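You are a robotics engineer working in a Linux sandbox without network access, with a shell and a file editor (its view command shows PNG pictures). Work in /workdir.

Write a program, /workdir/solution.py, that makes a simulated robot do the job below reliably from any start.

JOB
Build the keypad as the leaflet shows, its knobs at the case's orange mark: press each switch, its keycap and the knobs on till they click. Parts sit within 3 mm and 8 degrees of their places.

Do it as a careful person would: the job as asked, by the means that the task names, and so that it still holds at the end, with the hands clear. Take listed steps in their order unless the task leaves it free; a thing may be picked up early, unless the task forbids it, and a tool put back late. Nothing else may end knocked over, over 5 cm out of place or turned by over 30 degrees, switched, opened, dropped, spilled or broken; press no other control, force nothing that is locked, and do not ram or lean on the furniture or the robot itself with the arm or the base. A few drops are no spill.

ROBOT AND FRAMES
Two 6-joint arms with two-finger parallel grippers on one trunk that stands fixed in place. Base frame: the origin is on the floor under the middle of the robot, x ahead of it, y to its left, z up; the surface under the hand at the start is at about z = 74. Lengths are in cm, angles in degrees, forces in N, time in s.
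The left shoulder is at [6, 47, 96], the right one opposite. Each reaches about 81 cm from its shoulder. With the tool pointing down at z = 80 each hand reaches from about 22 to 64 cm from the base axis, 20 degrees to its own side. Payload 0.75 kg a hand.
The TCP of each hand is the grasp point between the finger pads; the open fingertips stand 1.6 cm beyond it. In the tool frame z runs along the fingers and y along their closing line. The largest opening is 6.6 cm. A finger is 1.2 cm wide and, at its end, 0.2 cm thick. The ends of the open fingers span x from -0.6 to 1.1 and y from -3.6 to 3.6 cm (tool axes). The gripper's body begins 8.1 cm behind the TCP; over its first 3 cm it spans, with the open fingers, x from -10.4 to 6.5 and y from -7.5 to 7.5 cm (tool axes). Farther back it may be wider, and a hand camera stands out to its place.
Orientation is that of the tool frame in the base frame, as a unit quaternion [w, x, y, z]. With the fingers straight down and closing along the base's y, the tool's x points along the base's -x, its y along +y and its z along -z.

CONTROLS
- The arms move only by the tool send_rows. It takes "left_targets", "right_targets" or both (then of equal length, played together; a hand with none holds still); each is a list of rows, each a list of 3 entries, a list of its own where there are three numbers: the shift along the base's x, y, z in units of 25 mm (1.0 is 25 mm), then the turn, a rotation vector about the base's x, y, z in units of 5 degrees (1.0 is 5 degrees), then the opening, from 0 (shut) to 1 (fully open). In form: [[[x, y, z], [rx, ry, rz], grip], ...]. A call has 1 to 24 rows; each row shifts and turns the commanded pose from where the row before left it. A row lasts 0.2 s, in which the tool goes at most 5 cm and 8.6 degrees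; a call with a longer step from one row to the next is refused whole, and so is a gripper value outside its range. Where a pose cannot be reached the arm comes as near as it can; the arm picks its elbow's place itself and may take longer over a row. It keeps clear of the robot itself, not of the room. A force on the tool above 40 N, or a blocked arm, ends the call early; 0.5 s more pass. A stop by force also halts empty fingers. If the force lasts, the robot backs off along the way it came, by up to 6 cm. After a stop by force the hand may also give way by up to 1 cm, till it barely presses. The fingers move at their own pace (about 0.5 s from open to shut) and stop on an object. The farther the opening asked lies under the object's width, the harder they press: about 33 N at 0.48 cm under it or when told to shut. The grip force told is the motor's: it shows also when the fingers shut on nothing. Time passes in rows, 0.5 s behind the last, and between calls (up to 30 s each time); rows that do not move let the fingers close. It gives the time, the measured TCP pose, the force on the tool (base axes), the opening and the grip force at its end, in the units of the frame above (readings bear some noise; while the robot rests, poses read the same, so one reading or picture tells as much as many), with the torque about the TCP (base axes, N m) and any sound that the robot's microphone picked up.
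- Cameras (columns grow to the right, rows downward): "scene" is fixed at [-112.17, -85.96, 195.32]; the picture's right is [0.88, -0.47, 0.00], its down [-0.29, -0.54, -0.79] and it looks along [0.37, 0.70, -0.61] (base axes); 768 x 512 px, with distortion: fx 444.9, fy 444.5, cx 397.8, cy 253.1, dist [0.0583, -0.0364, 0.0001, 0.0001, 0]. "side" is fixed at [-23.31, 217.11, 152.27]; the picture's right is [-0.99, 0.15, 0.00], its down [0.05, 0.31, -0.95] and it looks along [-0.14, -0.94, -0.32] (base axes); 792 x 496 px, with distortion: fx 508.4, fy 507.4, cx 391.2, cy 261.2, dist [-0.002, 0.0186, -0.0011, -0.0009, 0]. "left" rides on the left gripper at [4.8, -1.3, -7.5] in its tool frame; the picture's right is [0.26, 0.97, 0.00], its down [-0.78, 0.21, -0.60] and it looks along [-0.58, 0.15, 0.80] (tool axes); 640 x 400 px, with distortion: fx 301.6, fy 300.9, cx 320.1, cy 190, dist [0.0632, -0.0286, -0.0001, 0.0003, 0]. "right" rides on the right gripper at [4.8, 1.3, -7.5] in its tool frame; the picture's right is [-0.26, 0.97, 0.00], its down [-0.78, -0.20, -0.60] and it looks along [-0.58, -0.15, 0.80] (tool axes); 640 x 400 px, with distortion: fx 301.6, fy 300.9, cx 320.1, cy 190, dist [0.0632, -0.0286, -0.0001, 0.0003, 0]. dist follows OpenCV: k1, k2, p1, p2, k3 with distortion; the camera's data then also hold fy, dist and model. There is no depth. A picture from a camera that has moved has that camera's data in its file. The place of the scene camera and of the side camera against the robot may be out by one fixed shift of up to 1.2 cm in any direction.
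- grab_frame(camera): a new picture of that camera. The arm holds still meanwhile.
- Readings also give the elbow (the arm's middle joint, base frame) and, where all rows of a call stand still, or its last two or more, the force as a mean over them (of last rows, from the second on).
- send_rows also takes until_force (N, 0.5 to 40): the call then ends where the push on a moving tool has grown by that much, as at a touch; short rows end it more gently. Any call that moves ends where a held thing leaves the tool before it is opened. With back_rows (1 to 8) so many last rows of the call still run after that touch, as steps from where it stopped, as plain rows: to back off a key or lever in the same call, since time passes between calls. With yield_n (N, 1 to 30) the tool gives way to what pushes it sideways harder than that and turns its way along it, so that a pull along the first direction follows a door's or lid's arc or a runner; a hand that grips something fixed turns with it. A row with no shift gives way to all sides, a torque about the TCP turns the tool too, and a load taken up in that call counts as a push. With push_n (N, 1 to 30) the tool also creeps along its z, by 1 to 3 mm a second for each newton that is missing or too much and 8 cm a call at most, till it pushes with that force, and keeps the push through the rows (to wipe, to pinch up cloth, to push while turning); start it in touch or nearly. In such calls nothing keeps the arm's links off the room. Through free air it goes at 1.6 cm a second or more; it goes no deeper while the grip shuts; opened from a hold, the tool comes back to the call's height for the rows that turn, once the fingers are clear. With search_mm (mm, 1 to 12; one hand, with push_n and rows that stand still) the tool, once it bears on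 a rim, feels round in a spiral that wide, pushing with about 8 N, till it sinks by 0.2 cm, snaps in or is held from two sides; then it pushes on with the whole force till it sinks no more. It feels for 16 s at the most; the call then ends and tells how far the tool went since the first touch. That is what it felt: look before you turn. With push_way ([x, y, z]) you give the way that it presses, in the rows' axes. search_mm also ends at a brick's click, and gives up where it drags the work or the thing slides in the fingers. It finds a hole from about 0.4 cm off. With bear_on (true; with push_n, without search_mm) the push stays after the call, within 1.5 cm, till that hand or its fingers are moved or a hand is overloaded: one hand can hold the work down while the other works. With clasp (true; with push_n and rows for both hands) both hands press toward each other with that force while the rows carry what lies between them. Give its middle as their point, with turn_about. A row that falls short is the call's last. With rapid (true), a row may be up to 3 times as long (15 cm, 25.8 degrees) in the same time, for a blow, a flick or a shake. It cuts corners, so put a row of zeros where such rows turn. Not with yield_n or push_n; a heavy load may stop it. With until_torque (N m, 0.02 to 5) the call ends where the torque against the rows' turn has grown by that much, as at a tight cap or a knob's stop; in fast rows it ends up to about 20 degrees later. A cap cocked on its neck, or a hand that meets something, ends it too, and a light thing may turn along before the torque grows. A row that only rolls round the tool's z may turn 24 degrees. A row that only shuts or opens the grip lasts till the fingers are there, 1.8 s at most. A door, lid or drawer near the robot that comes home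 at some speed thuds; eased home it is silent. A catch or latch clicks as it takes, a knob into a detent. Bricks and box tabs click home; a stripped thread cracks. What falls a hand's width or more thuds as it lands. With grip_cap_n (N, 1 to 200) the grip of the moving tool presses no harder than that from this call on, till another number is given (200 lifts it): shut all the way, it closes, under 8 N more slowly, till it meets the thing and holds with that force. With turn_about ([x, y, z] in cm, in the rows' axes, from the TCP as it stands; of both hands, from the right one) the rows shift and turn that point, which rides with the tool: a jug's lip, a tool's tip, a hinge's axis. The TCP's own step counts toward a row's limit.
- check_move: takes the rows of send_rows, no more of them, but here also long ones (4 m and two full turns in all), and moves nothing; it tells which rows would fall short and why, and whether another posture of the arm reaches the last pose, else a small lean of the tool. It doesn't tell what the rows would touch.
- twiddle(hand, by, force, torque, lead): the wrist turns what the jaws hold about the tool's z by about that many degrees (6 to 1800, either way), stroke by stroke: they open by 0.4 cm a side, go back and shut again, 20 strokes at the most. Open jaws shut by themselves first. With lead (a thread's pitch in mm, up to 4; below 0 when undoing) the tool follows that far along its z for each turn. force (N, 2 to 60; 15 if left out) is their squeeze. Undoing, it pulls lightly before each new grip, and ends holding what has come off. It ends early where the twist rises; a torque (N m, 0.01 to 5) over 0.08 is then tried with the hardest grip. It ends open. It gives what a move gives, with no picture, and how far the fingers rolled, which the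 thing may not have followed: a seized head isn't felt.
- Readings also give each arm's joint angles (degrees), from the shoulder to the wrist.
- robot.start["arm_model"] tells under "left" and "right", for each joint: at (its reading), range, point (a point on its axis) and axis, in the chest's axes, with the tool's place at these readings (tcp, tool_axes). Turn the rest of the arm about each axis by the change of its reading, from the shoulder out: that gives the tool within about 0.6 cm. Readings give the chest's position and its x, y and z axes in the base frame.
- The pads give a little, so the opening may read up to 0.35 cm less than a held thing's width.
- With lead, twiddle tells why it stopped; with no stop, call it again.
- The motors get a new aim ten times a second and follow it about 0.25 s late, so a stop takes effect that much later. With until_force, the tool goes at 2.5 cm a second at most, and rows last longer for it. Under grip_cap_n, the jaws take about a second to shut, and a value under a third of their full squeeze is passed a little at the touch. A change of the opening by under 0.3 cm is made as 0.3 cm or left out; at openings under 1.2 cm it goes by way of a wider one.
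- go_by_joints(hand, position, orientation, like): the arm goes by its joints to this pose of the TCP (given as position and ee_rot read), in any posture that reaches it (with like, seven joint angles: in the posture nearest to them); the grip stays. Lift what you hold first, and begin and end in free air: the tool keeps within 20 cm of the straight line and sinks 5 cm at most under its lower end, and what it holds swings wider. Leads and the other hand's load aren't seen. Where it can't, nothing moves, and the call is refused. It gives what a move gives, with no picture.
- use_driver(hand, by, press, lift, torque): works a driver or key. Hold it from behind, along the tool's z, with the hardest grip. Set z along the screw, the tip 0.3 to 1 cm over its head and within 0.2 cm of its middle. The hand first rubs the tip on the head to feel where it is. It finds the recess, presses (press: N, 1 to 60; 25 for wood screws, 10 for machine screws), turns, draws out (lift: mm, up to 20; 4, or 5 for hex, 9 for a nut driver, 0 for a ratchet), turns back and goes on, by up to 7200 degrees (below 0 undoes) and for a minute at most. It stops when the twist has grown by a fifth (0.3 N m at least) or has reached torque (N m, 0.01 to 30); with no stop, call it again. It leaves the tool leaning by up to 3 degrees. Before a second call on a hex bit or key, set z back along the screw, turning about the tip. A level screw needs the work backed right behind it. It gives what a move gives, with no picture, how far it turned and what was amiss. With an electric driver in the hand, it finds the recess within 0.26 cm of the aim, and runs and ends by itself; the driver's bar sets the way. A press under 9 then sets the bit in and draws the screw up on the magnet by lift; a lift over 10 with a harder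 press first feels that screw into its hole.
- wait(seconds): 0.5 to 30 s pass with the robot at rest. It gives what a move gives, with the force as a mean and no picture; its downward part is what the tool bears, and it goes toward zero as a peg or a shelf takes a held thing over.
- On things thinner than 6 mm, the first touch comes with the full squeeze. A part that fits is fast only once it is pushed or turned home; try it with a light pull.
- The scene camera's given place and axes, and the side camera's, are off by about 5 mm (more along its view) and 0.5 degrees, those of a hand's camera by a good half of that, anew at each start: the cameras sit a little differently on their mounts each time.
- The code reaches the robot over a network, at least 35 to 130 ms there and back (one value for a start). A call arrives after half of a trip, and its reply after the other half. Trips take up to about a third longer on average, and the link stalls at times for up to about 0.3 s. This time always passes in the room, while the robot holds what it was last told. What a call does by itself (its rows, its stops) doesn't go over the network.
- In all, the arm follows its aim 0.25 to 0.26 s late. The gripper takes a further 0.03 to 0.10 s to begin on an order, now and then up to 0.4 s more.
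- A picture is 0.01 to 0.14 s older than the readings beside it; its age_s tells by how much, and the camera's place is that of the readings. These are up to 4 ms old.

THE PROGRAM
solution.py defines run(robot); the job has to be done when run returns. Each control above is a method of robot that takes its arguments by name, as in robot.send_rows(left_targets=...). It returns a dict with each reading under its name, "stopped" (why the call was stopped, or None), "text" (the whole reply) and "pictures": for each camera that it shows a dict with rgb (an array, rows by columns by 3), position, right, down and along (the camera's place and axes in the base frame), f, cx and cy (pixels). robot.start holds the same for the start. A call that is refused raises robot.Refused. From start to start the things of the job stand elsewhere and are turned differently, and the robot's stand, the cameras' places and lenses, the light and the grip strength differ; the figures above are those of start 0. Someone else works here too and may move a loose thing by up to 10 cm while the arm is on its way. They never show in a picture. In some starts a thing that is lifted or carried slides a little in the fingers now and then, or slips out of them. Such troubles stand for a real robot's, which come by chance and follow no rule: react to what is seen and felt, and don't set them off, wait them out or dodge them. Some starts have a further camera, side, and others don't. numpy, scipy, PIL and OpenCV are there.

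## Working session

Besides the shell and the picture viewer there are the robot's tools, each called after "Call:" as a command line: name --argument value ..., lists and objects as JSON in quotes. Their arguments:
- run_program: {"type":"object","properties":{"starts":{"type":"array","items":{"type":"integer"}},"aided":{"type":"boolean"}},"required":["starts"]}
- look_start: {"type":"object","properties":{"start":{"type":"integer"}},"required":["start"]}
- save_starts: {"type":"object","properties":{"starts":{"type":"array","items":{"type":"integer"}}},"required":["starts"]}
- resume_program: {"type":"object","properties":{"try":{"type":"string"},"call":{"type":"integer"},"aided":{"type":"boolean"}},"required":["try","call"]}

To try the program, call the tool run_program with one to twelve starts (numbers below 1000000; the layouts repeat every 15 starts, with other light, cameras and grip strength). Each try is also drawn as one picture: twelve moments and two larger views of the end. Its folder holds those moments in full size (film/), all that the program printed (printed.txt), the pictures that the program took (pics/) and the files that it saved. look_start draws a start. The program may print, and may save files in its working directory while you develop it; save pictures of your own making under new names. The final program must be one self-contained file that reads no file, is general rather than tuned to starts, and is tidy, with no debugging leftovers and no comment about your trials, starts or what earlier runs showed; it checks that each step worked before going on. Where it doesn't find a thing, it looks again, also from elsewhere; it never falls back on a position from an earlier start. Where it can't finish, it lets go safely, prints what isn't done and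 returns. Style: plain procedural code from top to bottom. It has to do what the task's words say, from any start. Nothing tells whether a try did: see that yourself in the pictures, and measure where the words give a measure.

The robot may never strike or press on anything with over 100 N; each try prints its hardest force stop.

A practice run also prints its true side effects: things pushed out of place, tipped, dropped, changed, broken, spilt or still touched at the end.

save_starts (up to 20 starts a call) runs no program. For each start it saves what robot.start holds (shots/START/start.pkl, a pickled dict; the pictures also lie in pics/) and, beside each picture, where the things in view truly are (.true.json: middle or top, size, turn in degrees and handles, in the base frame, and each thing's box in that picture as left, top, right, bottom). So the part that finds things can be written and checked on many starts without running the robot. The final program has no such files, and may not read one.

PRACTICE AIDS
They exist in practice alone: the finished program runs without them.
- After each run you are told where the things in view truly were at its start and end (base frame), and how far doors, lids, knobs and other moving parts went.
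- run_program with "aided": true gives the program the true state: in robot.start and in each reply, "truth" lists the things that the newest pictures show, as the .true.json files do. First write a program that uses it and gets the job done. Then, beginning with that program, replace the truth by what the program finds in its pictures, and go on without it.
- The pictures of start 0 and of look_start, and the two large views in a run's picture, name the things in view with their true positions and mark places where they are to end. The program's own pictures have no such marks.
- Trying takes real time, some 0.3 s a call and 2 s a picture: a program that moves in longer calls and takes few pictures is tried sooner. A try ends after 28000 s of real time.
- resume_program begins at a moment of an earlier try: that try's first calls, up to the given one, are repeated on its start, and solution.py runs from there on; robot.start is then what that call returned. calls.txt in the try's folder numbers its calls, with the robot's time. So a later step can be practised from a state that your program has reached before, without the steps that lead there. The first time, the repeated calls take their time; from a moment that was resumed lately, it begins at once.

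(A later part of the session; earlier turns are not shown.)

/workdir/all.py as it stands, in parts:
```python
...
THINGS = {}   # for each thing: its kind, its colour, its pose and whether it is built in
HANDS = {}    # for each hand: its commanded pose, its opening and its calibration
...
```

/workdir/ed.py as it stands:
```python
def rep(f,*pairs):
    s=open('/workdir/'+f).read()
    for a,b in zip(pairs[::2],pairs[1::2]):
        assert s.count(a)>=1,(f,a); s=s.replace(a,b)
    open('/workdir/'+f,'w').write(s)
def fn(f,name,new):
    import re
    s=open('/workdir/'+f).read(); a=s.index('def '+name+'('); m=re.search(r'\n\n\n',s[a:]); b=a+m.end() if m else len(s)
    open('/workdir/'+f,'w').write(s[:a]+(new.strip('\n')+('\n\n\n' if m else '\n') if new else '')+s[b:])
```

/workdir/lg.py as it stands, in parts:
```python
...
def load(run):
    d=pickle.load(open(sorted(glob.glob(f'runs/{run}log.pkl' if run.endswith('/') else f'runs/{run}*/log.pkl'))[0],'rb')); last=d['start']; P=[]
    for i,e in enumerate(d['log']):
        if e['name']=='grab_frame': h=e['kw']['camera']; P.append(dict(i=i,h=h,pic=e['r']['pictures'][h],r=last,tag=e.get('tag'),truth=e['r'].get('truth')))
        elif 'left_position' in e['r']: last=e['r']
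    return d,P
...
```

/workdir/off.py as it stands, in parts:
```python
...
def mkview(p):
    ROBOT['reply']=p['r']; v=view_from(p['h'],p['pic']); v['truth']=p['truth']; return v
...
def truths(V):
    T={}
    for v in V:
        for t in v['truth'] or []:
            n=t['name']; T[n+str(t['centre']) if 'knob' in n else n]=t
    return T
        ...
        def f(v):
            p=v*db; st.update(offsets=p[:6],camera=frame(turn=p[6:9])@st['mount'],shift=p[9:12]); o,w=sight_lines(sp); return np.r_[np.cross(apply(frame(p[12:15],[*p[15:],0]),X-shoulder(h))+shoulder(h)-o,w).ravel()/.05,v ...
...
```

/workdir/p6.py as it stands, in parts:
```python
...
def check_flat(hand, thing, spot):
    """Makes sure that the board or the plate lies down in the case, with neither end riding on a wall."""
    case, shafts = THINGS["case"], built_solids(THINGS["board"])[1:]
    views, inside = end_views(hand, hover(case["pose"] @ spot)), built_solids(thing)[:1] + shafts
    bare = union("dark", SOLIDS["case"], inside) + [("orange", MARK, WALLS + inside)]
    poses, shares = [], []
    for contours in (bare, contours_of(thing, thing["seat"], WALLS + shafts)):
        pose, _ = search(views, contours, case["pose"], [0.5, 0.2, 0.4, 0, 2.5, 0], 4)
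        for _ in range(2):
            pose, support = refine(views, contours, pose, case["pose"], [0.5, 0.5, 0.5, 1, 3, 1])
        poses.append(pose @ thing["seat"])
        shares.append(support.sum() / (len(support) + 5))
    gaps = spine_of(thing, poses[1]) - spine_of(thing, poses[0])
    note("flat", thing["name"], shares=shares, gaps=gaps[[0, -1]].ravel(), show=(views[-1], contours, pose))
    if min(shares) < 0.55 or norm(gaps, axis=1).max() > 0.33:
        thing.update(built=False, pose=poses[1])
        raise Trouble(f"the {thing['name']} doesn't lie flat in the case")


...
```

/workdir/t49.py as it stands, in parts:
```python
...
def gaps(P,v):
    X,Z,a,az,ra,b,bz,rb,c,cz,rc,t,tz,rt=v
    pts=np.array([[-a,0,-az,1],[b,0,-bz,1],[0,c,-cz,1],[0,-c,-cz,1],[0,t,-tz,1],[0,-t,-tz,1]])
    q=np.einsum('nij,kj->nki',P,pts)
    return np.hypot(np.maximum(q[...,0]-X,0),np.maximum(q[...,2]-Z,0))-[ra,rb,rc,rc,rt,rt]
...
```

Call:
run_program --starts '[105,79,82,88,66,69,61,62]' --aided true

```text
start 105: the program ran to its end; ended at 628 s after 355 calls; force stops 0; side effects: none; picture: runs/047_start105/film.png
truly, at the start (base frame, cm): keypad case middle [50.3, 6.7, 75.1], turned -123.0 degrees; keypad board middle [42.5, 31.4, 76.7], turned -112.0 degrees; switch plate middle [50.0, 28.4, 76.0], turned -112.0 degrees; red key switch middle [60.4, -20.0, 75.6], turned -95.0 degrees; yellow key switch middle [61.3, -9.3, 75.6], turned -95.0 degrees; green key switch middle [60.1, -23.6, 75.6], turned -95.0 degrees; blue key switch middle [61.0, -12.9, 75.6], turned -95.0 degrees; purple key switch middle [60.7, -16.4, 75.6], turned -95.0 degrees; red keycap middle [47.4, -10.3, 74.5], turned 129.0 degrees; yellow keycap middle [51.5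, -11.9, 74.5], turned 167.0 degrees; blue keycap middle [54.3, -23.0, 74.5], turned 54.0 degrees; purple keycap middle [45.8, -17.0, 74.5], turned -3.0 degrees; brass knob middle [34.6, -15.3, 74.8], turned -86.0 degrees; brass knob middle [36.2, -21.8, 74.8], turned -85.0 degrees; switch holder middle [60.7, -16.4, 74.4], turned -95.0 degrees; plate rest middle [46.2, 29.9, 74.9], turned -112.0 degrees
truly, at the end (base frame, cm): keypad case middle [33.2, -2.2, 75.1], turned -41.0 degrees; keypad board middle [33.2, -2.2, 76.4], turned -41.0 degrees; switch plate middle [33.2, -2.2, 75.9], turned -41.0 degrees; blue key switch middle [61.0, -12.9, 75.6], turned -95.0 degrees; purple key switch middle [60.6, -16.5, 75.6], turned -95.0 degrees; purple keycap middle [45.8, -17.0, 74.5], turned -3.0 degrees; brass knob middle [34.6, -15.3, 74.8], turned -86.0 degrees; brass knob middle [36.2, -21.8, 74.8], turned -85.0 degrees; plate rest middle [46.2, 29.9, 74.9], turned -112.0 degrees; gold thumb nut middle [46.0, 70.0, 74.6], turned -90.0 degrees; lithium cell middle [53.8, 67.3, 77.6], turned -90.0 degrees; lithium cell middle [53.8, 72.5, 77.6], turned -90.0 degrees; lithium cell middle [59.2, 67.3, 77.6], turned -90.0 degrees; cell block middle [56.5, 72.5, 74.8], turned -90.0 degrees; lithium cell middle [59.2, 72.5, 77.6], turned -90.0 degrees; lithium cell middle [53.8, 77.7, 77.6], turned -90.0 degrees
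A step failed: the board doesn't lie flat in the case
Not built in: yellow switch, green switch, blue switch, purple switch, red cap, yellow cap, green cap, blue cap, purple cap, inner knob, outer knob
{"the board doesn't lie flat in the case": 1} 424

start 79: the program ran to its end; ended at 1078 s after 615 calls; force stops 0; side effects: none; picture: runs/047_start79/film.png
truly, at the start (base frame, cm): keypad case middle [53.2, 1.1, 75.1], turned -19.0 degrees; keypad board middle [48.3, 23.0, 76.7], turned -123.0 degrees; switch plate middle [55.0, 18.7, 76.0], turned -123.0 degrees; red key switch middle [59.7, -30.2, 75.6], turned -117.0 degrees; yellow key switch middle [64.5, -20.6, 75.6], turned -117.0 degrees; green key switch middle [58.1, -33.4, 75.6], turned -117.0 degrees; blue key switch middle [62.9, -23.8, 75.6], turned -117.0 degrees; purple key switch middle [61.3, -27.0, 75.6], turned -117.0 degrees; red keycap middle [48.5, -16.0, 74.5], turned -86.0 degrees; yellow keycap middle [35.3, -28.2, 74.5], turned 108.0 degrees; green keycap middle [48.0, -9.1, 74.5], turned 176.0 degrees; blue keycap middle [41.8, -38.0, 74.5], turned -159.0 degrees; purple keycap middle [43.2, -31.1, 74.5], turned -116.0 degrees; brass knob middle [48.4, -22.3, 74.8], turned -108.0 degrees; brass knob middle [41.7, -26.6, 74.8], turned -143.0 degrees; plate rest middle [51.6, 20.8, 74.9], turned -123.0 degrees
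truly, at the end (base frame, cm): keypad case middle [35.1, 1.2, 75.1], turned -31.0 degrees; keypad board middle [35.1, 1.2, 76.4], turned -31.0 degrees; switch plate middle [35.1, 1.2, 75.9], turned -31.0 degrees; red key switch middle [28.7, 5.0, 76.4], turned -31.0 degrees; yellow key switch middle [64.5, -20.6, 75.6], turned -117.0 degrees; green key switch middle [58.0, -33.4, 75.6], turned -117.0 degrees; blue key switch middle [62.9, -23.8, 75.6], turned -117.0 degrees; purple key switch middle [61.3, -27.0, 75.6], turned -117.0 degrees; red keycap middle [48.5, -16.0, 74.5], turned -86.0 degrees; yellow keycap middle [35.3, -28.2, 74.5], turned 108.0 degrees; green keycap middle [48.0, -9.1, 74.5], turned 176.0 degrees; blue keycap middle [41.8, -38.0, 74.5], turned -159.0 degrees; purple keycap middle [43.2, -31.1, 74.5], turned -116.0 degrees; brass knob middle [48.4, -22.3, 74.8], turned -108.0 degrees; brass knob middle [41.7, -26.6, 74.8], turned -143.0 degrees; gold thumb nut middle [46.0, 60.0, 74.6], turned -90.0 degrees
A step failed: the board doesn't lie flat in the case
A step failed: the left hand can't get down to its place
A step failed: stopped in row 11 (left hand): the held thing left the tool; the commanded pose is now the measured one
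A step failed: stopped in row 8 (left hand): the held thing left the tool; the commanded pose is now the measured one
Not built in: yellow switch, green switch, blue switch, purple switch, red cap, yellow cap, green cap, blue cap, purple cap, inner knob, outer knob
{"the board doesn't lie flat in the case": 1, "the left hand can't get down to its plac": 1, 'stopped in row 11 (left hand): the held ': 1, 'stopped in row 8 (left hand): the held t': 1} 433

start 82: the program ran to its end; ended at 736 s after 433 calls; force stops 0; side effects: none; picture: runs/047_start82/film.png
truly, at the start (base frame, cm): keypad case middle [51.0, 18.0, 75.1], turned 89.0 degrees; keypad board middle [46.5, 42.3, 76.7], turned -97.0 degrees; switch plate middle [54.4, 41.4, 76.0], turned -97.0 degrees; red key switch middle [58.1, -2.1, 75.6], turned -96.0 degrees; yellow key switch middle [59.2, 8.6, 75.6], turned -96.0 degrees; green key switch middle [57.7, -5.7, 75.6], turned -96.0 degrees; blue key switch middle [58.9, 5.0, 75.6], turned -96.0 degrees; purple key switch middle [58.5, 1.4, 75.6], turned -96.0 degrees; red keycap middle [45.1, -2.9, 74.5], turned -95.0 degrees; yellow keycap middle [36.6, -9.8, 74.5], turned -40.0 degrees; green keycap middle [40.6, 4.8, 74.5], turned 72.0 degrees; blue keycap middle [53.4, -15.4, 74.5], turned 144.0 degrees; purple keycap middle [40.9, -6.4, 74.5], turned -128.0 degrees; brass knob middle [31.3, -3.7, 74.8], turned -163.0 degrees; brass knob middle [43.6, -10.5, 74.8], turned 12.0 degrees; switch holder middle [58.5, 1.4, 74.4], turned -96.0 degrees
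truly, at the end (base frame, cm): keypad case middle [40.9, 8.8, 75.1], turned 43.0 degrees; keypad board middle [40.9, 8.7, 76.4], turned 43.0 degrees; switch plate middle [40.9, 8.7, 75.9], turned 43.0 degrees; red key switch middle [35.5, 3.7, 76.4], turned -137.0 degrees; yellow key switch middle [59.3, 8.4, 75.6], turned -98.0 degrees; green key switch middle [57.4, -5.9, 75.6], turned -98.0 degrees; blue key switch middle [58.8, 4.8, 75.6], turned -98.0 degrees; purple key switch middle [58.3, 1.3, 75.6], turned -98.0 degrees; red keycap middle [45.1, -2.9, 74.5], turned -95.0 degrees; yellow keycap middle [36.6, -9.8, 74.5], turned -40.0 degrees; green keycap middle [29.9, 12.2, 74.5], turned -150.0 degrees; blue keycap middle [53.4, -15.4, 74.5], turned 144.0 degrees; purple keycap middle [40.9, -6.4, 74.5], turned -128.0 degrees; brass knob middle [31.3, -3.7, 74.8], turned -163.0 degrees; brass knob middle [43.6, -10.5, 74.8], turned 12.0 degrees; plate rest middle [50.4, 41.9, 74.9], turned -97.0 degrees
A step failed: the board doesn't lie flat in the case
A step failed: the plate doesn't lie flat in the case
Not built in: yellow switch, green switch, blue switch, purple switch, red cap, yellow cap, green cap, blue cap, purple cap, inner knob, outer knob
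{"the board doesn't lie flat in the case": 1, "the plate doesn't lie flat in the case": 1} 418

start 88: the program ran to its end; ended at 798 s after 466 calls; force stops 0; side effects: none; picture: runs/047_start88/film.png
truly, at the start (base frame, cm): keypad case middle [48.1, 13.2, 75.1], turned -157.0 degrees; keypad board middle [52.1, 35.1, 76.7], turned -83.0 degrees; switch plate middle [60.1, 36.0, 76.0], turned -83.0 degrees; red key switch middle [63.7, -23.3, 75.6], turned -80.0 degrees; green key switch middle [64.4, -26.9, 75.6], turned -80.0 degrees; purple key switch middle [63.1, -19.8, 75.6], turned -80.0 degrees; red keycap middle [46.5, -14.9, 74.5], turned -161.0 degrees; yellow keycap middle [51.8, -22.6, 74.5], turned 94.0 degrees; green keycap middle [57.1, 1.1, 74.5], turned 81.0 degrees; blue keycap middle [37.4, -26.7, 74.5], turned 109.0 degrees; purple keycap middle [56.5, -21.1, 74.5], turned -105.0 degrees; brass knob middle [40.1, -3.2, 74.8], turned 64.0 degrees; brass knob middle [36.1, -16.6, 74.8], turned 66.0 degrees; switch holder middle [63.1, -19.8, 74.4], turned -80.0 degrees; plate rest middle [56.1, 35.5, 74.9], turned -83.0 degrees
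truly, at the end (base frame, cm): keypad case middle [31.3, 0.3, 75.1], turned -98.0 degrees; keypad board middle [31.3, 0.3, 76.4], turned -98.0 degrees; switch plate middle [31.3, 0.3, 75.9], turned -98.0 degrees; red key switch middle [32.3, 7.6, 76.4], turned -8.0 degrees; yellow key switch middle [61.8, -12.7, 75.6], turned -80.0 degrees; blue key switch middle [62.4, -16.3, 75.6], turned -80.0 degrees; red keycap middle [46.5, -14.9, 74.5], turned -161.0 degrees; green keycap middle [57.1, 1.1, 74.5], turned 81.0 degrees; blue keycap middle [37.4, -26.7, 74.5], turned 109.0 degrees; purple keycap middle [56.5, -21.1, 74.5], turned -105.0 degrees; brass knob middle [40.1, -3.2, 74.8], turned 64.0 degrees; plate rest middle [56.1, 35.5, 74.9], turned -83.0 degrees; gold thumb nut middle [46.0, 70.0, 74.6], turned -90.0 degrees; lithium cell middle [53.8, 67.3, 77.6], turned -90.0 degrees; lithium cell middle [59.2, 67.3, 77.6], turned -90.0 degrees; lithium cell middle [53.8, 72.5, 77.6], turned -90.0 degrees
A step failed: the board doesn't lie flat in the case
A step failed: the plate doesn't lie flat in the case
Not built in: yellow switch, green switch, blue switch, purple switch, red cap, yellow cap, green cap, blue cap, purple cap, inner knob, outer knob
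{"the board doesn't lie flat in the case": 1, "the plate doesn't lie flat in the case": 1} 444

start 66: the program ran to its end; ended at 616 s after 370 calls; force stops 0; side effects: none; picture: runs/047_start66/film.png
truly, at the start (base frame, cm): keypad case middle [46.5, 6.2, 75.1], turned -163.0 degrees; keypad board middle [56.0, 30.6, 76.7], turned -78.0 degrees; switch plate middle [63.8, 32.3, 76.0], turned -78.0 degrees; red key switch middle [64.5, -17.9, 75.6], turned -81.0 degrees; yellow key switch middle [62.9, -7.2, 75.6], turned -81.0 degrees; green key switch middle [65.1, -21.5, 75.6], turned -81.0 degrees; blue key switch middle [63.4, -10.8, 75.6], turned -81.0 degrees; purple key switch middle [64.0, -14.4, 75.6], turned -81.0 degrees; red keycap middle [37.6, -2.6, 74.5], turned -147.0 degrees; yellow keycap middle [58.4, -22.3, 74.5], turned -105.0 degrees; green keycap middle [42.8, -5.6, 74.5], turned 73.0 degrees; blue keycap middle [47.4, -34.5, 74.5], turned -75.0 degrees; purple keycap middle [46.9, -11.0, 74.5], turned 8.0 degrees; brass knob middle [29.9, -2.7, 74.8], turned -69.0 degrees; brass knob middle [55.9, -6.7, 74.8], turned -114.0 degrees; plate rest middle [59.9, 31.4, 74.9], turned -78.0 degrees
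truly, at the end (base frame, cm): keypad case middle [28.8, 11.9, 75.1], turned 102.0 degrees; keypad board middle [28.8, 11.9, 76.4], turned 102.0 degrees; switch plate middle [28.8, 11.9, 75.9], turned 102.0 degrees; red key switch middle [30.4, 4.7, 76.4], turned 12.0 degrees; yellow key switch middle [62.9, -7.3, 75.6], turned -82.0 degrees; green key switch middle [64.9, -21.6, 75.6], turned -82.0 degrees; blue key switch middle [63.4, -10.9, 75.6], turned -82.0 degrees; purple key switch middle [63.9, -14.4, 75.6], turned -82.0 degrees; red keycap middle [37.6, -2.6, 74.5], turned -147.0 degrees; yellow keycap middle [58.4, -22.3, 74.5], turned -105.0 degrees; green keycap middle [42.8, -5.6, 74.5], turned 73.0 degrees; blue keycap middle [47.4, -34.5, 74.5], turned -75.0 degrees; purple keycap middle [46.9, -11.0, 74.5], turned 8.0 degrees; brass knob middle [29.9, -2.7, 74.8], turned -69.0 degrees; brass knob middle [55.9, -6.7, 74.8], turned -114.0 degrees; gold thumb nut middle [46.0, 70.0, 74.6], turned -90.0 degrees
A step failed: the board doesn't lie flat in the case
Not built in: yellow switch, green switch, blue switch, purple switch, red cap, yellow cap, green cap, blue cap, purple cap, inner knob, outer knob
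{"the board doesn't lie flat in the case": 1} 449

start 69: the program ran to its end; ended at 812 s after 458 calls; force stops 0; side effects: none; picture: runs/047_start69/film.png
truly, at the start (base frame, cm): keypad case middle [52.0, 4.7, 75.1], turned -131.0 degrees; keypad board middle [41.8, 28.7, 76.7], turned -93.0 degrees; switch plate middle [49.8, 28.3, 76.0], turned -93.0 degrees; red key switch middle [59.5, -25.1, 75.6], turned -90.0 degrees; yellow key switch middle [59.5, -14.3, 75.6], turned -90.0 degrees; green key switch middle [59.5, -28.7, 75.6], turned -90.0 degrees; blue key switch middle [59.5, -17.9, 75.6], turned -90.0 degrees; purple key switch middle [59.5, -21.5, 75.6], turned -90.0 degrees; red keycap middle [37.6, -12.3, 74.5], turned 46.0 degrees; yellow keycap middle [49.2, -22.4, 74.5], turned 158.0 degrees; green keycap middle [53.2, -12.6, 74.5], turned -9.0 degrees; blue keycap middle [43.8, -32.1, 74.5], turned -107.0 degrees; purple keycap middle [46.7, -7.9, 74.5], turned -127.0 degrees; brass knob middle [35.5, -2.7, 74.8], turned -130.0 degrees; brass knob middle [42.5, -12.3, 74.8], turned -166.0 degrees; plate rest middle [45.8, 28.5, 74.9], turned -93.0 degrees
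truly, at the end (base frame, cm): keypad case middle [32.7, -2.3, 75.1], turned -179.0 degrees; keypad board middle [32.7, -2.3, 76.4], turned -179.0 degrees; switch plate middle [32.7, -2.3, 75.9], turned -179.0 degrees; red key switch middle [40.1, -2.2, 76.4], turned -89.0 degrees; yellow key switch middle [59.5, -14.3, 75.6], turned -90.0 degrees; green key switch middle [59.4, -28.7, 75.6], turned -90.0 degrees; blue key switch middle [59.5, -17.9, 75.6], turned -90.0 degrees; purple key switch middle [59.5, -21.5, 75.6], turned -90.0 degrees; red keycap middle [37.6, -12.3, 74.5], turned 46.0 degrees; yellow keycap middle [49.2, -22.4, 74.5], turned 158.0 degrees; green keycap middle [53.2, -12.6, 74.5], turned -9.0 degrees; blue keycap middle [43.8, -32.1, 74.5], turned -107.0 degrees; purple keycap middle [46.7, -7.9, 74.5], turned -127.0 degrees; brass knob middle [32.1, -12.1, 74.8], turned 35.0 degrees; brass knob middle [42.5, -12.3, 74.8], turned -166.0 degrees; plate rest middle [45.8, 28.5, 74.9], turned -93.0 degrees
A step failed: the board doesn't lie flat in the case
A step failed: the left hand can't get down to its place
Not built in: yellow switch, green switch, blue switch, purple switch, red cap, yellow cap, green cap, blue cap, purple cap, inner knob, outer knob
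{"the board doesn't lie flat in the case": 1, "the left hand can't get down to its plac": 1} 462

start 61: the program ran to its end; ended at 674 s after 380 calls; force stops 0; side effects: none; picture: runs/047_start61/film.png
truly, at the start (base frame, cm): keypad case middle [55.5, 2.9, 75.1], turned -140.0 degrees; keypad board middle [56.4, 24.7, 76.7], turned -84.0 degrees; switch plate middle [64.3, 25.5, 76.0], turned -84.0 degrees; red key switch middle [57.1, -30.3, 75.6], turned -102.0 degrees; yellow key switch middle [59.3, -19.7, 75.6], turned -102.0 degrees; green key switch middle [56.4, -33.8, 75.6], turned -102.0 degrees; blue key switch middle [58.6, -23.2, 75.6], turned -102.0 degrees; purple key switch middle [57.9, -26.8, 75.6], turned -102.0 degrees; red keycap middle [57.8, -12.5, 74.5], turned 160.0 degrees; yellow keycap middle [45.5, -19.6, 74.5], turned -68.0 degrees; green keycap middle [52.5, -10.1, 74.5], turned -111.0 degrees; blue keycap middle [36.3, -33.1, 74.5], turned 96.0 degrees; purple keycap middle [42.7, -25.4, 74.5], turned -96.0 degrees; brass knob middle [30.7, -15.4, 74.8], turned -44.0 degrees; brass knob middle [47.1, -26.3, 74.8], turned 28.0 degrees; switch holder middle [57.9, -26.8, 74.4], turned -102.0 degrees
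truly, at the end (base frame, cm): keypad case middle [35.1, -6.5, 75.1], turned -44.0 degrees; keypad board middle [35.1, -6.5, 76.4], turned -45.0 degrees; switch plate middle [35.1, -6.5, 75.9], turned -44.0 degrees; red key switch middle [29.8, -1.3, 76.4], turned 45.0 degrees; yellow key switch middle [59.3, -19.7, 75.6], turned -102.0 degrees; green key switch middle [56.3, -33.8, 75.6], turned -102.0 degrees; blue key switch middle [58.6, -23.3, 75.6], turned -102.0 degrees; purple key switch middle [57.8, -26.8, 75.6], turned -102.0 degrees; red keycap middle [57.8, -12.5, 74.5], turned 160.0 degrees; yellow keycap middle [45.5, -19.6, 74.5], turned -68.0 degrees; green keycap middle [52.5, -10.1, 74.5], turned -111.0 degrees; blue keycap middle [36.3, -33.1, 74.5], turned 96.0 degrees; purple keycap middle [42.7, -25.4, 74.5], turned -96.0 degrees; brass knob middle [30.7, -15.4, 74.8], turned -44.0 degrees; brass knob middle [47.1, -26.3, 74.8], turned 28.0 degrees; gold thumb nut middle [46.0, 65.0, 74.6], turned -90.0 degrees
A step failed: the board doesn't lie flat in the case
Not built in: yellow switch, green switch, blue switch, purple switch, red cap, yellow cap, green cap, blue cap, purple cap, inner knob, outer knob
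{"the board doesn't lie flat in the case": 1} 422

start 62: the program ran to its end; ended at 576 s after 354 calls; force stops 0; side effects: none; picture: runs/047_start62/film.png
truly, at the start (base frame, cm): keypad case middle [45.5, 9.4, 75.1], turned 164.0 degrees; keypad board middle [39.2, 29.9, 76.7], turned -117.0 degrees; switch plate middle [46.3, 26.3, 76.0], turned -117.0 degrees; red key switch middle [62.4, -20.8, 75.6], turned -83.0 degrees; yellow key switch middle [61.2, -10.1, 75.6], turned -83.0 degrees; green key switch middle [62.8, -24.4, 75.6], turned -83.0 degrees; blue key switch middle [61.6, -13.7, 75.6], turned -83.0 degrees; purple key switch middle [62.0, -17.3, 75.6], turned -83.0 degrees; red keycap middle [46.4, -10.8, 74.5], turned 117.0 degrees; yellow keycap middle [40.6, -14.3, 74.5], turned 93.0 degrees; green keycap middle [55.0, -1.7, 74.5], turned 137.0 degrees; blue keycap middle [53.4, -34.9, 74.5], turned 6.0 degrees; purple keycap middle [52.7, -18.2, 74.5], turned -65.0 degrees; brass knob middle [47.4, -5.9, 74.8], turned -122.0 degrees; brass knob middle [29.5, -14.1, 74.8], turned 138.0 degrees; plate rest middle [42.8, 28.1, 74.9], turned -117.0 degrees
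truly, at the end (base frame, cm): keypad case middle [31.2, 0.1, 75.1], turned 129.0 degrees; keypad board middle [31.2, 0.1, 76.4], turned 129.0 degrees; switch plate middle [31.2, 0.1, 75.9], turned 129.0 degrees; red key switch middle [35.8, -5.7, 76.4], turned -142.0 degrees; yellow key switch middle [61.2, -10.1, 75.6], turned -84.0 degrees; green key switch middle [62.7, -24.5, 75.6], turned -84.0 degrees; blue key switch middle [61.5, -13.7, 75.6], turned -84.0 degrees; purple key switch middle [61.9, -17.3, 75.6], turned -84.0 degrees; red keycap middle [46.4, -10.8, 74.5], turned 117.0 degrees; yellow keycap middle [40.6, -14.3, 74.5], turned 93.0 degrees; green keycap middle [55.0, -1.7, 74.5], turned 137.0 degrees; blue keycap middle [53.4, -34.9, 74.5], turned 6.0 degrees; purple keycap middle [52.7, -18.2, 74.5], turned -65.0 degrees; brass knob middle [47.4, -5.9, 74.8], turned -122.0 degrees; brass knob middle [29.5, -14.1, 74.8], turned 138.0 degrees; plate rest middle [42.8, 28.1, 74.9], turned -117.0 degrees
A step failed: the board doesn't lie flat in the case
Not built in: yellow switch, green switch, blue switch, purple switch, red cap, yellow cap, green cap, blue cap, purple cap, inner knob, outer knob
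{"the board doesn't lie flat in the case": 1} 449
```

```bash
cd /workdir && cat > t57.py <<'E'
from off import *
import copy,sys
for run in [f[5:] for f in sorted(glob.glob(f'runs/{sys.argv[1]}*/'))]:
    d,P=lg.load(run); print(run)
    for i,x in enumerate(d['notes']):
        if x['a'][0]=='forced': print('   forced',x['a'][1],round(x['a'][2],2))
        if x['a'][0]=='TROUBLE' and 'flat' not in x['a'][1]: print('   T',i,x['a'][1][:70])
        if x['a'][0]=='flat':
            H,T=copy.deepcopy(x['state']); HANDS.update(H); THINGS.update(T)
            k=next(j for j,p in enumerate(P) if p['pic'] is x['k']['show'][0])
            T=truths([mkview(P[k-1]),mkview(P[k])]); c=T.get('keypad case'); o=''
            for n in ('keypad board','switch plate')[:1+(x['a'][1]!='board')]:
                if n in T and c: t=T[n]; z=(complex(*t['centre'][:2])-complex(*c['centre'][:2]))*np.exp(-1j*np.radians(c['yaw'])); o+=' %.2f %.1f'%(z.real,t['centre'][2])
            print('  ',x['a'][1],np.round(x['k']['shares'],2),x['k']['gaps'],'true',o)
E
python t57.py 047
```

```text
047_start105/
   forced board -0.39
   board [0.96 0.97] [-0.34  0.14  0.61 -0.32  0.19 -0.31] true  -0.22 76.7
   board [0.88 0.98] [ 0.01 -0.04 -0.23  0.02 -0.02 -0.04] true  0.00 76.4
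   forced plate -0.31
   plate [0.96 0.9 ] [-0.05  0.04 -0.15 -0.05  0.03 -0.27] true  0.00 76.4 0.08 75.9
047_start61/
   forced board 0.42
   board [0.91 0.98] [ 0.02 -0.08 -0.18 -0.01 -0.1   0.64] true  0.64 76.7
   board [0.89 0.98] [ 0.01 -0.   -0.01  0.03  0.02 -0.06] true  0.00 76.4
   forced plate -0.34
   plate [0.94 0.85] [-0.02 -0.02 -0.15 -0.01 -0.01 -0.04] true  0.00 76.4 -0.07 75.9
047_start62/
   forced board 0.52
   board [0.88 0.98] [-0.29  0.45  0.01 -0.25  0.45  0.64] true  0.50 76.7
   board [0.83 0.99] [ 0.   -0.04 -0.03  0.01 -0.04 -0.15] true  0.00 76.4
   forced plate 0.28
   plate [0.91 0.94] [ 0.04  0.03 -0.04  0.04  0.03 -0.18] true  0.00 76.4 0.00 75.9
047_start66/
   forced board 0.41
   board [0.88 0.98] [-0.04  0.33 -0.02  0.02  0.33  0.5 ] true  0.41 76.7
   board [0.9  0.99] [ 0.04  0.   -0.03  0.06  0.01 -0.17] true  0.07 76.4
   forced plate -0.34
   plate [0.95 0.86] [ 0.01 -0.   -0.08  0.04  0.   -0.26] true  0.00 76.4 0.10 75.9
047_start69/
   forced board 0.49
   board [0.85 0.93] [-0.41 -0.08 -0.21 -0.4  -0.    0.64] true  0.50 76.7
   board [0.74 0.99] [ 0.07 -0.01 -0.05  0.07 -0.04 -0.12] true  -0.00 76.4
   forced plate -0.45
   T 76 the left hand can't get down to its place
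   plate [0.92 0.86] [ 0.03 -0.04 -0.27  0.03  0.02 -0.04] true  -0.00 76.4 -0.00 75.9
047_start79/
   forced board 0.39
   board [0.96 0.98] [ 0.39 -0.29 -0.07  0.34 -0.34  0.64] true  0.50 76.7
   board [0.96 0.99] [-0.05 -0.   -0.07 -0.04  0.01 -0.1 ] true  -0.05 76.4
   forced plate -0.5
   T 68 the left hand can't get down to its place
   T 80 stopped in row 11 (left hand): the held thing left the tool; the comma
   T 104 stopped in row 8 (left hand): the held thing left the tool; the comman
   plate [0.96 0.91] [-0.07  0.01 -0.09 -0.08 -0.   -0.24] true  0.00 76.4 -0.09 75.9
047_start82/
   forced board -0.33
   board [0.87 0.98] [-0.21 -0.23  0.43 -0.23 -0.23  0.02] true  -0.28 76.7
   board [0.87 0.98] [-0.09  0.06 -0.29 -0.01 -0.02  0.  ] true  0.00 76.4
   forced plate -0.32
   plate [0.79 0.94] [-0.24 -0.3   0.12 -0.21 -0.34  0.7 ] true  0.00 76.4 -0.35 76.5
   plate [0.89 0.93] [-0.06 -0.08 -0.06 -0.07 -0.07 -0.29] true  0.00 76.4 0.00 75.9
047_start88/
   forced board 0.51
   board [0.88 0.98] [-0.09 -0.45 -0.05 -0.16 -0.43  0.67] true  0.51 76.7
   board [0.91 0.98] [-0.01  0.07 -0.05 -0.03  0.07 -0.12] true  -0.00 76.4
   forced plate -0.48
   plate [0.85 0.99] [ 0.08  0.35  0.32 -0.01  0.37  0.51] true  -0.00 76.4 -0.30 76.5
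   plate [0.91 0.9 ] [ 0.    0.05 -0.06 -0.03  0.05 -0.23] true  -0.00 76.4 -0.00 75.9
```

```bash
cd /workdir && python nt.py 047_start69/ . 48 100 | cut -c1-190; echo; python nt.py 047_start79/ . 52 72 | cut -c1-190
```

```text
#48 c209 flat board shares=[0.85 0.93] gaps=[-0.41 -0.08 -0.21 -0.40 -0.00 0.64]
#49 c209 TROUBLE the board doesn't lie flat in the case 
#50 c214 plan board 24.03 right 
#51 c225 fit case True n=258 sup=0.84 moved=[-0.07 -0.03 0.10] yaw=-0.18 tilt=0.08
#52 c230 fit board True n=342 sup=0.93 moved=[0.04 -0.04 -0.15] yaw=0.09 tilt=0.42
#53 c235 descend right 0 miss=[0.04 0.05 0.08]
#54 c237 grip board width=3.91 lean=0.00
#55 c239 held board n=336 sup=0.90 d=[-0.00 0.02 0.24 0.68 -1.88 1.26] tilt=2.19
#56 c243 fit case True n=224 sup=0.83 moved=[-0.04 0.02 -0.07] yaw=-0.11 tilt=0.14
#57 c247 held board n=336 sup=1.00 d=[0.01 0.01 0.01 0.48 -0.16 -0.03] tilt=0.22
#58 c252 descend right 0 miss=[-0.07 -0.00 -0.08]
#59 c254 sunk 2 at=[-0.08 -0.02 0.38] f=[-2.40 -3.00 11.40]
#60 c267 flat board shares=[0.74 0.99] gaps=[0.07 -0.01 -0.05 0.07 -0.04 -0.12]
#61 c267 begin plate 
#62 c267 plan plate 0.21 left 
#63 c279 fit case True n=417 sup=0.95 moved=[0.07 0.01 -0.08] yaw=0.16 tilt=0.18
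#64 c284 fit plate True n=295 sup=1.00 moved=[-0.02 0.08 -0.03] yaw=-0.01 tilt=0.11
#65 c289 descend left 0 miss=[0.05 0.02 0.04]
#66 c291 grip plate width=3.93 lean=-3.00
#67 c293 held plate n=234 sup=0.94 d=[-0.01 -0.00 -0.02 -0.06 0.42 0.17] tilt=0.41
#68 c297 fit case True n=363 sup=0.99 moved=[-0.05 -0.00 0.02] yaw=-0.08 tilt=0.04
#69 c301 held plate n=234 sup=0.79 d=[-0.00 -0.01 0.02 -0.03 -0.22 -0.08] tilt=0.43
#70 c301 forced plate -0.45 
#71 c306 descend left 0 miss=[-0.14 0.23 -0.34]
#72 c312 descend left 1 miss=[0.14 -0.20 -0.33]
#73 c318 descend left 2 miss=[0.04 0.08 -0.27]
#74 c324 descend left 3 miss=[0.01 0.02 -0.27]
#75 c330 descend left 4 miss=[0.02 0.07 -0.26]
#76 c331 TROUBLE the left hand can't get down to its place 
#77 c338 held plate n=233 sup=0.47 d=[-0.04 -0.01 -0.27 -0.02 2.26 -0.04] tilt=1.92
#78 c343 descend left 0 miss=[-0.01 0.02 -0.04]
#79 c345 sunk 2 at=[0.01 0.08 -0.00] f=[-1.50 0.90 9.50]
#80 c351 fit plate True n=303 sup=0.99 moved=[0.13 0.01 0.03] yaw=-0.30 tilt=0.10
#81 c351 plan plate 0.20 left 
#82 c361 fit case True n=420 sup=0.95 moved=[0.01 0.02 -0.03] yaw=-0.04 tilt=0.18
#83 c366 fit plate True n=297 sup=1.00 moved=[-0.02 -0.04 -0.00] yaw=-0.03 tilt=0.12
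#84 c371 descend left 0 miss=[0.01 0.02 -0.02]
#85 c373 grip plate width=3.93 lean=-3.00
#86 c375 held plate n=230 sup=0.95 d=[-0.04 0.00 -0.05 -0.08 0.41 0.12] tilt=0.47
#87 c379 fit case True n=362 sup=0.99 moved=[-0.06 -0.01 0.06] yaw=-0.18 tilt=0.06
#88 c383 held plate n=230 sup=0.74 d=[0.01 -0.00 0.00 -0.03 -0.88 -0.16] tilt=0.82
#89 c388 descend left 0 miss=[0.04 -0.05 -0.03]
#90 c390 sunk 2 at=[0.03 -0.02 0.19] f=[-3.30 5.50 9.90]
#91 c403 flat plate shares=[0.92 0.86] gaps=[0.03 -0.04 -0.27 0.03 0.02 -0.04]
#92 c403 begin red switch 
#93 c403 plan red switch 0.37 right 
#94 c410 fit red switch True n=89 sup=1.00 moved=[0.02 0.00 0.00] yaw=-0.17 tilt=0.00
#95 c415 descend right 0 miss=[-0.03 0.01 0.03]
#96 c417 grip red switch width=1.45 lean=-6.00
#97 c419 held red switch n=54 sup=0.94 d=[-0.02 -0.00 0.01 -1.80 0.23 0.09] tilt=2.06
#98 c425 held red switch n=54 sup=0.93 d=[0.00 -0.00 -0.00 0.42 -0.11 -0.08] tilt=0.24
#99 c425 fit case True n=375 sup=0.97 moved=[-0.04 -0.03 0.05] yaw=-0.44 tilt=0.23

#52 c237 flat board shares=[0.96 0.99] gaps=[-0.05 -0.00 -0.07 -0.04 0.01 -0.10]
#53 c237 begin plate 
#54 c237 plan plate 1.56 left 
#55 c247 fit case True n=537 sup=1.00 moved=[-0.04 0.03 -0.08] yaw=-0.09 tilt=0.08
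#56 c253 fit plate True n=328 sup=0.99 moved=[-0.06 0.02 0.04] yaw=0.04 tilt=0.11
#57 c258 descend left 0 miss=[-0.02 0.01 -0.01]
#58 c260 grip plate width=3.95 lean=0.00
#59 c262 held plate n=259 sup=0.98 d=[-0.03 -0.00 -0.02 -0.06 -0.16 0.15] tilt=0.17
#60 c266 fit case True n=375 sup=0.96 moved=[-0.01 -0.01 -0.02] yaw=-0.08 tilt=0.07
#61 c271 held plate n=258 sup=0.88 d=[0.01 0.00 0.02 -0.01 -0.08 -0.05] tilt=0.56
#62 c271 forced plate -0.50 
#63 c276 descend left 0 miss=[-0.06 0.09 -0.08]
#64 c282 descend left 1 miss=[-0.09 0.04 -0.25]
#65 c288 descend left 2 miss=[-0.07 0.11 -0.25]
#66 c294 descend left 3 miss=[0.04 -0.08 -0.44]
#67 c300 descend left 4 miss=[0.11 -0.16 -0.41]
#68 c301 TROUBLE the left hand can't get down to its place 
#69 c309 held plate n=258 sup=0.77 d=[0.09 0.01 0.04 0.02 -4.10 0.10] tilt=4.05
#70 c314 descend left 0 miss=[0.05 -0.03 -0.00]
#71 c316 sunk 2 at=[0.01 -0.05 0.03] f=[-15.60 9.60 8.70]
```

```bash
cd /workdir && python - <<'E'
from ed import *
rep('p6.py','if min(shares) < 0.55 or norm(gaps, axis=1).max() > 0.33:','if min(shares) < 0.55 or gaps[:, 2].max() > 0.22 or norm(gaps[:, :2], axis=1).max() > 0.3:')
E
for r in 105 79 82 88 66 69 61 62; do python nt.py 047_start$r/ 'sunk|forced|flat board|flat plate' | cut -c1-75 | grep -v TROUBLE | awk '{$1="";$2=""; printf "%s;", $0} END {print ""}' | sed 's/ f=[^;]*//g; s/ shares[^;]*//g'; done; sh mk
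```

```text
  forced board -0.39;  sunk 2 at=[0.04 -0.06 0.28];  flat board;  sunk 2 at=[0.04 -0.01 0.04];  flat board;  forced plate -0.31;  sunk 1 at=[0.06 -0.01 0.55];  flat plate;  sunk 2 at=[0.04 0.09 0.21];
  forced board 0.39;  sunk 1 at=[0.17 -0.06 0.56];  flat board;  sunk 2 at=[-0.06 0.01 0.04];  flat board;  forced plate -0.50;  sunk 2 at=[0.01 -0.05 0.03];  sunk 1 at=[0.05 -0.02 0.45];  sunk 1 at=[0.09 -0.03 0.41];  flat plate;  sunk 2 at=[-0.02 0.04 0.29];
  sunk 1 at=[0.02 0.02 0.06];  forced board -0.33;  sunk 2 at=[-0.00 -0.05 0.31];  flat board;  sunk 3 at=[0.00 0.00 -0.07];  flat board;  forced plate -0.32;  sunk 1 at=[-0.04 -0.13 0.51];  flat plate;  sunk 1 at=[-0.03 0.03 0.32];  flat plate;  sunk 2 at=[0.04 0.04 0.09];
  forced board 0.51;  sunk 2 at=[-0.05 -0.04 0.20];  flat board;  sunk 2 at=[0.02 0.01 0.20];  flat board;  forced plate -0.48;  sunk 1 at=[0.02 0.01 0.26];  flat plate;  sunk 2 at=[-0.00 0.02 -0.01];  flat plate;  sunk 2 at=[0.00 -0.03 0.17];
  forced board 0.41;  sunk 2 at=[-0.03 -0.03 0.31];  flat board;  sunk 2 at=[-0.00 -0.04 0.14];  flat board;  forced plate -0.34;  sunk 1 at=[0.19 -0.00 0.41];  flat plate;  sunk 2 at=[0.06 -0.01 0.31];
  sunk 2 at=[-0.02 0.01 0.08];  forced board 0.49;  sunk 2 at=[0.02 0.01 0.33];  flat board;  sunk 2 at=[-0.08 -0.02 0.38];  flat board;  forced plate -0.45;  sunk 2 at=[0.01 0.08 -0.00];  sunk 2 at=[0.03 -0.02 0.19];  flat plate;  sunk 2 at=[-0.02 -0.03 0.28];
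  forced board 0.42;  sunk 2 at=[0.15 -0.01 0.25];  flat board;  sunk 1 at=[0.07 0.07 0.58];  sunk 2 at=[0.05 -0.04 0.33];  flat board;  forced plate -0.34;  sunk 3 at=[0.35 -0.01 0.23];  flat plate;  sunk 2 at=[-0.03 0.08 0.15];
  forced board 0.52;  sunk 2 at=[0.00 -0.10 0.32];  flat board;  sunk 3 at=[-0.02 -0.03 0.16];  flat board;  forced plate 0.28;  sunk 2 at=[-0.21 0.03 0.24];  flat plate;  sunk 1 at=[-0.05 0.09 0.36];
```

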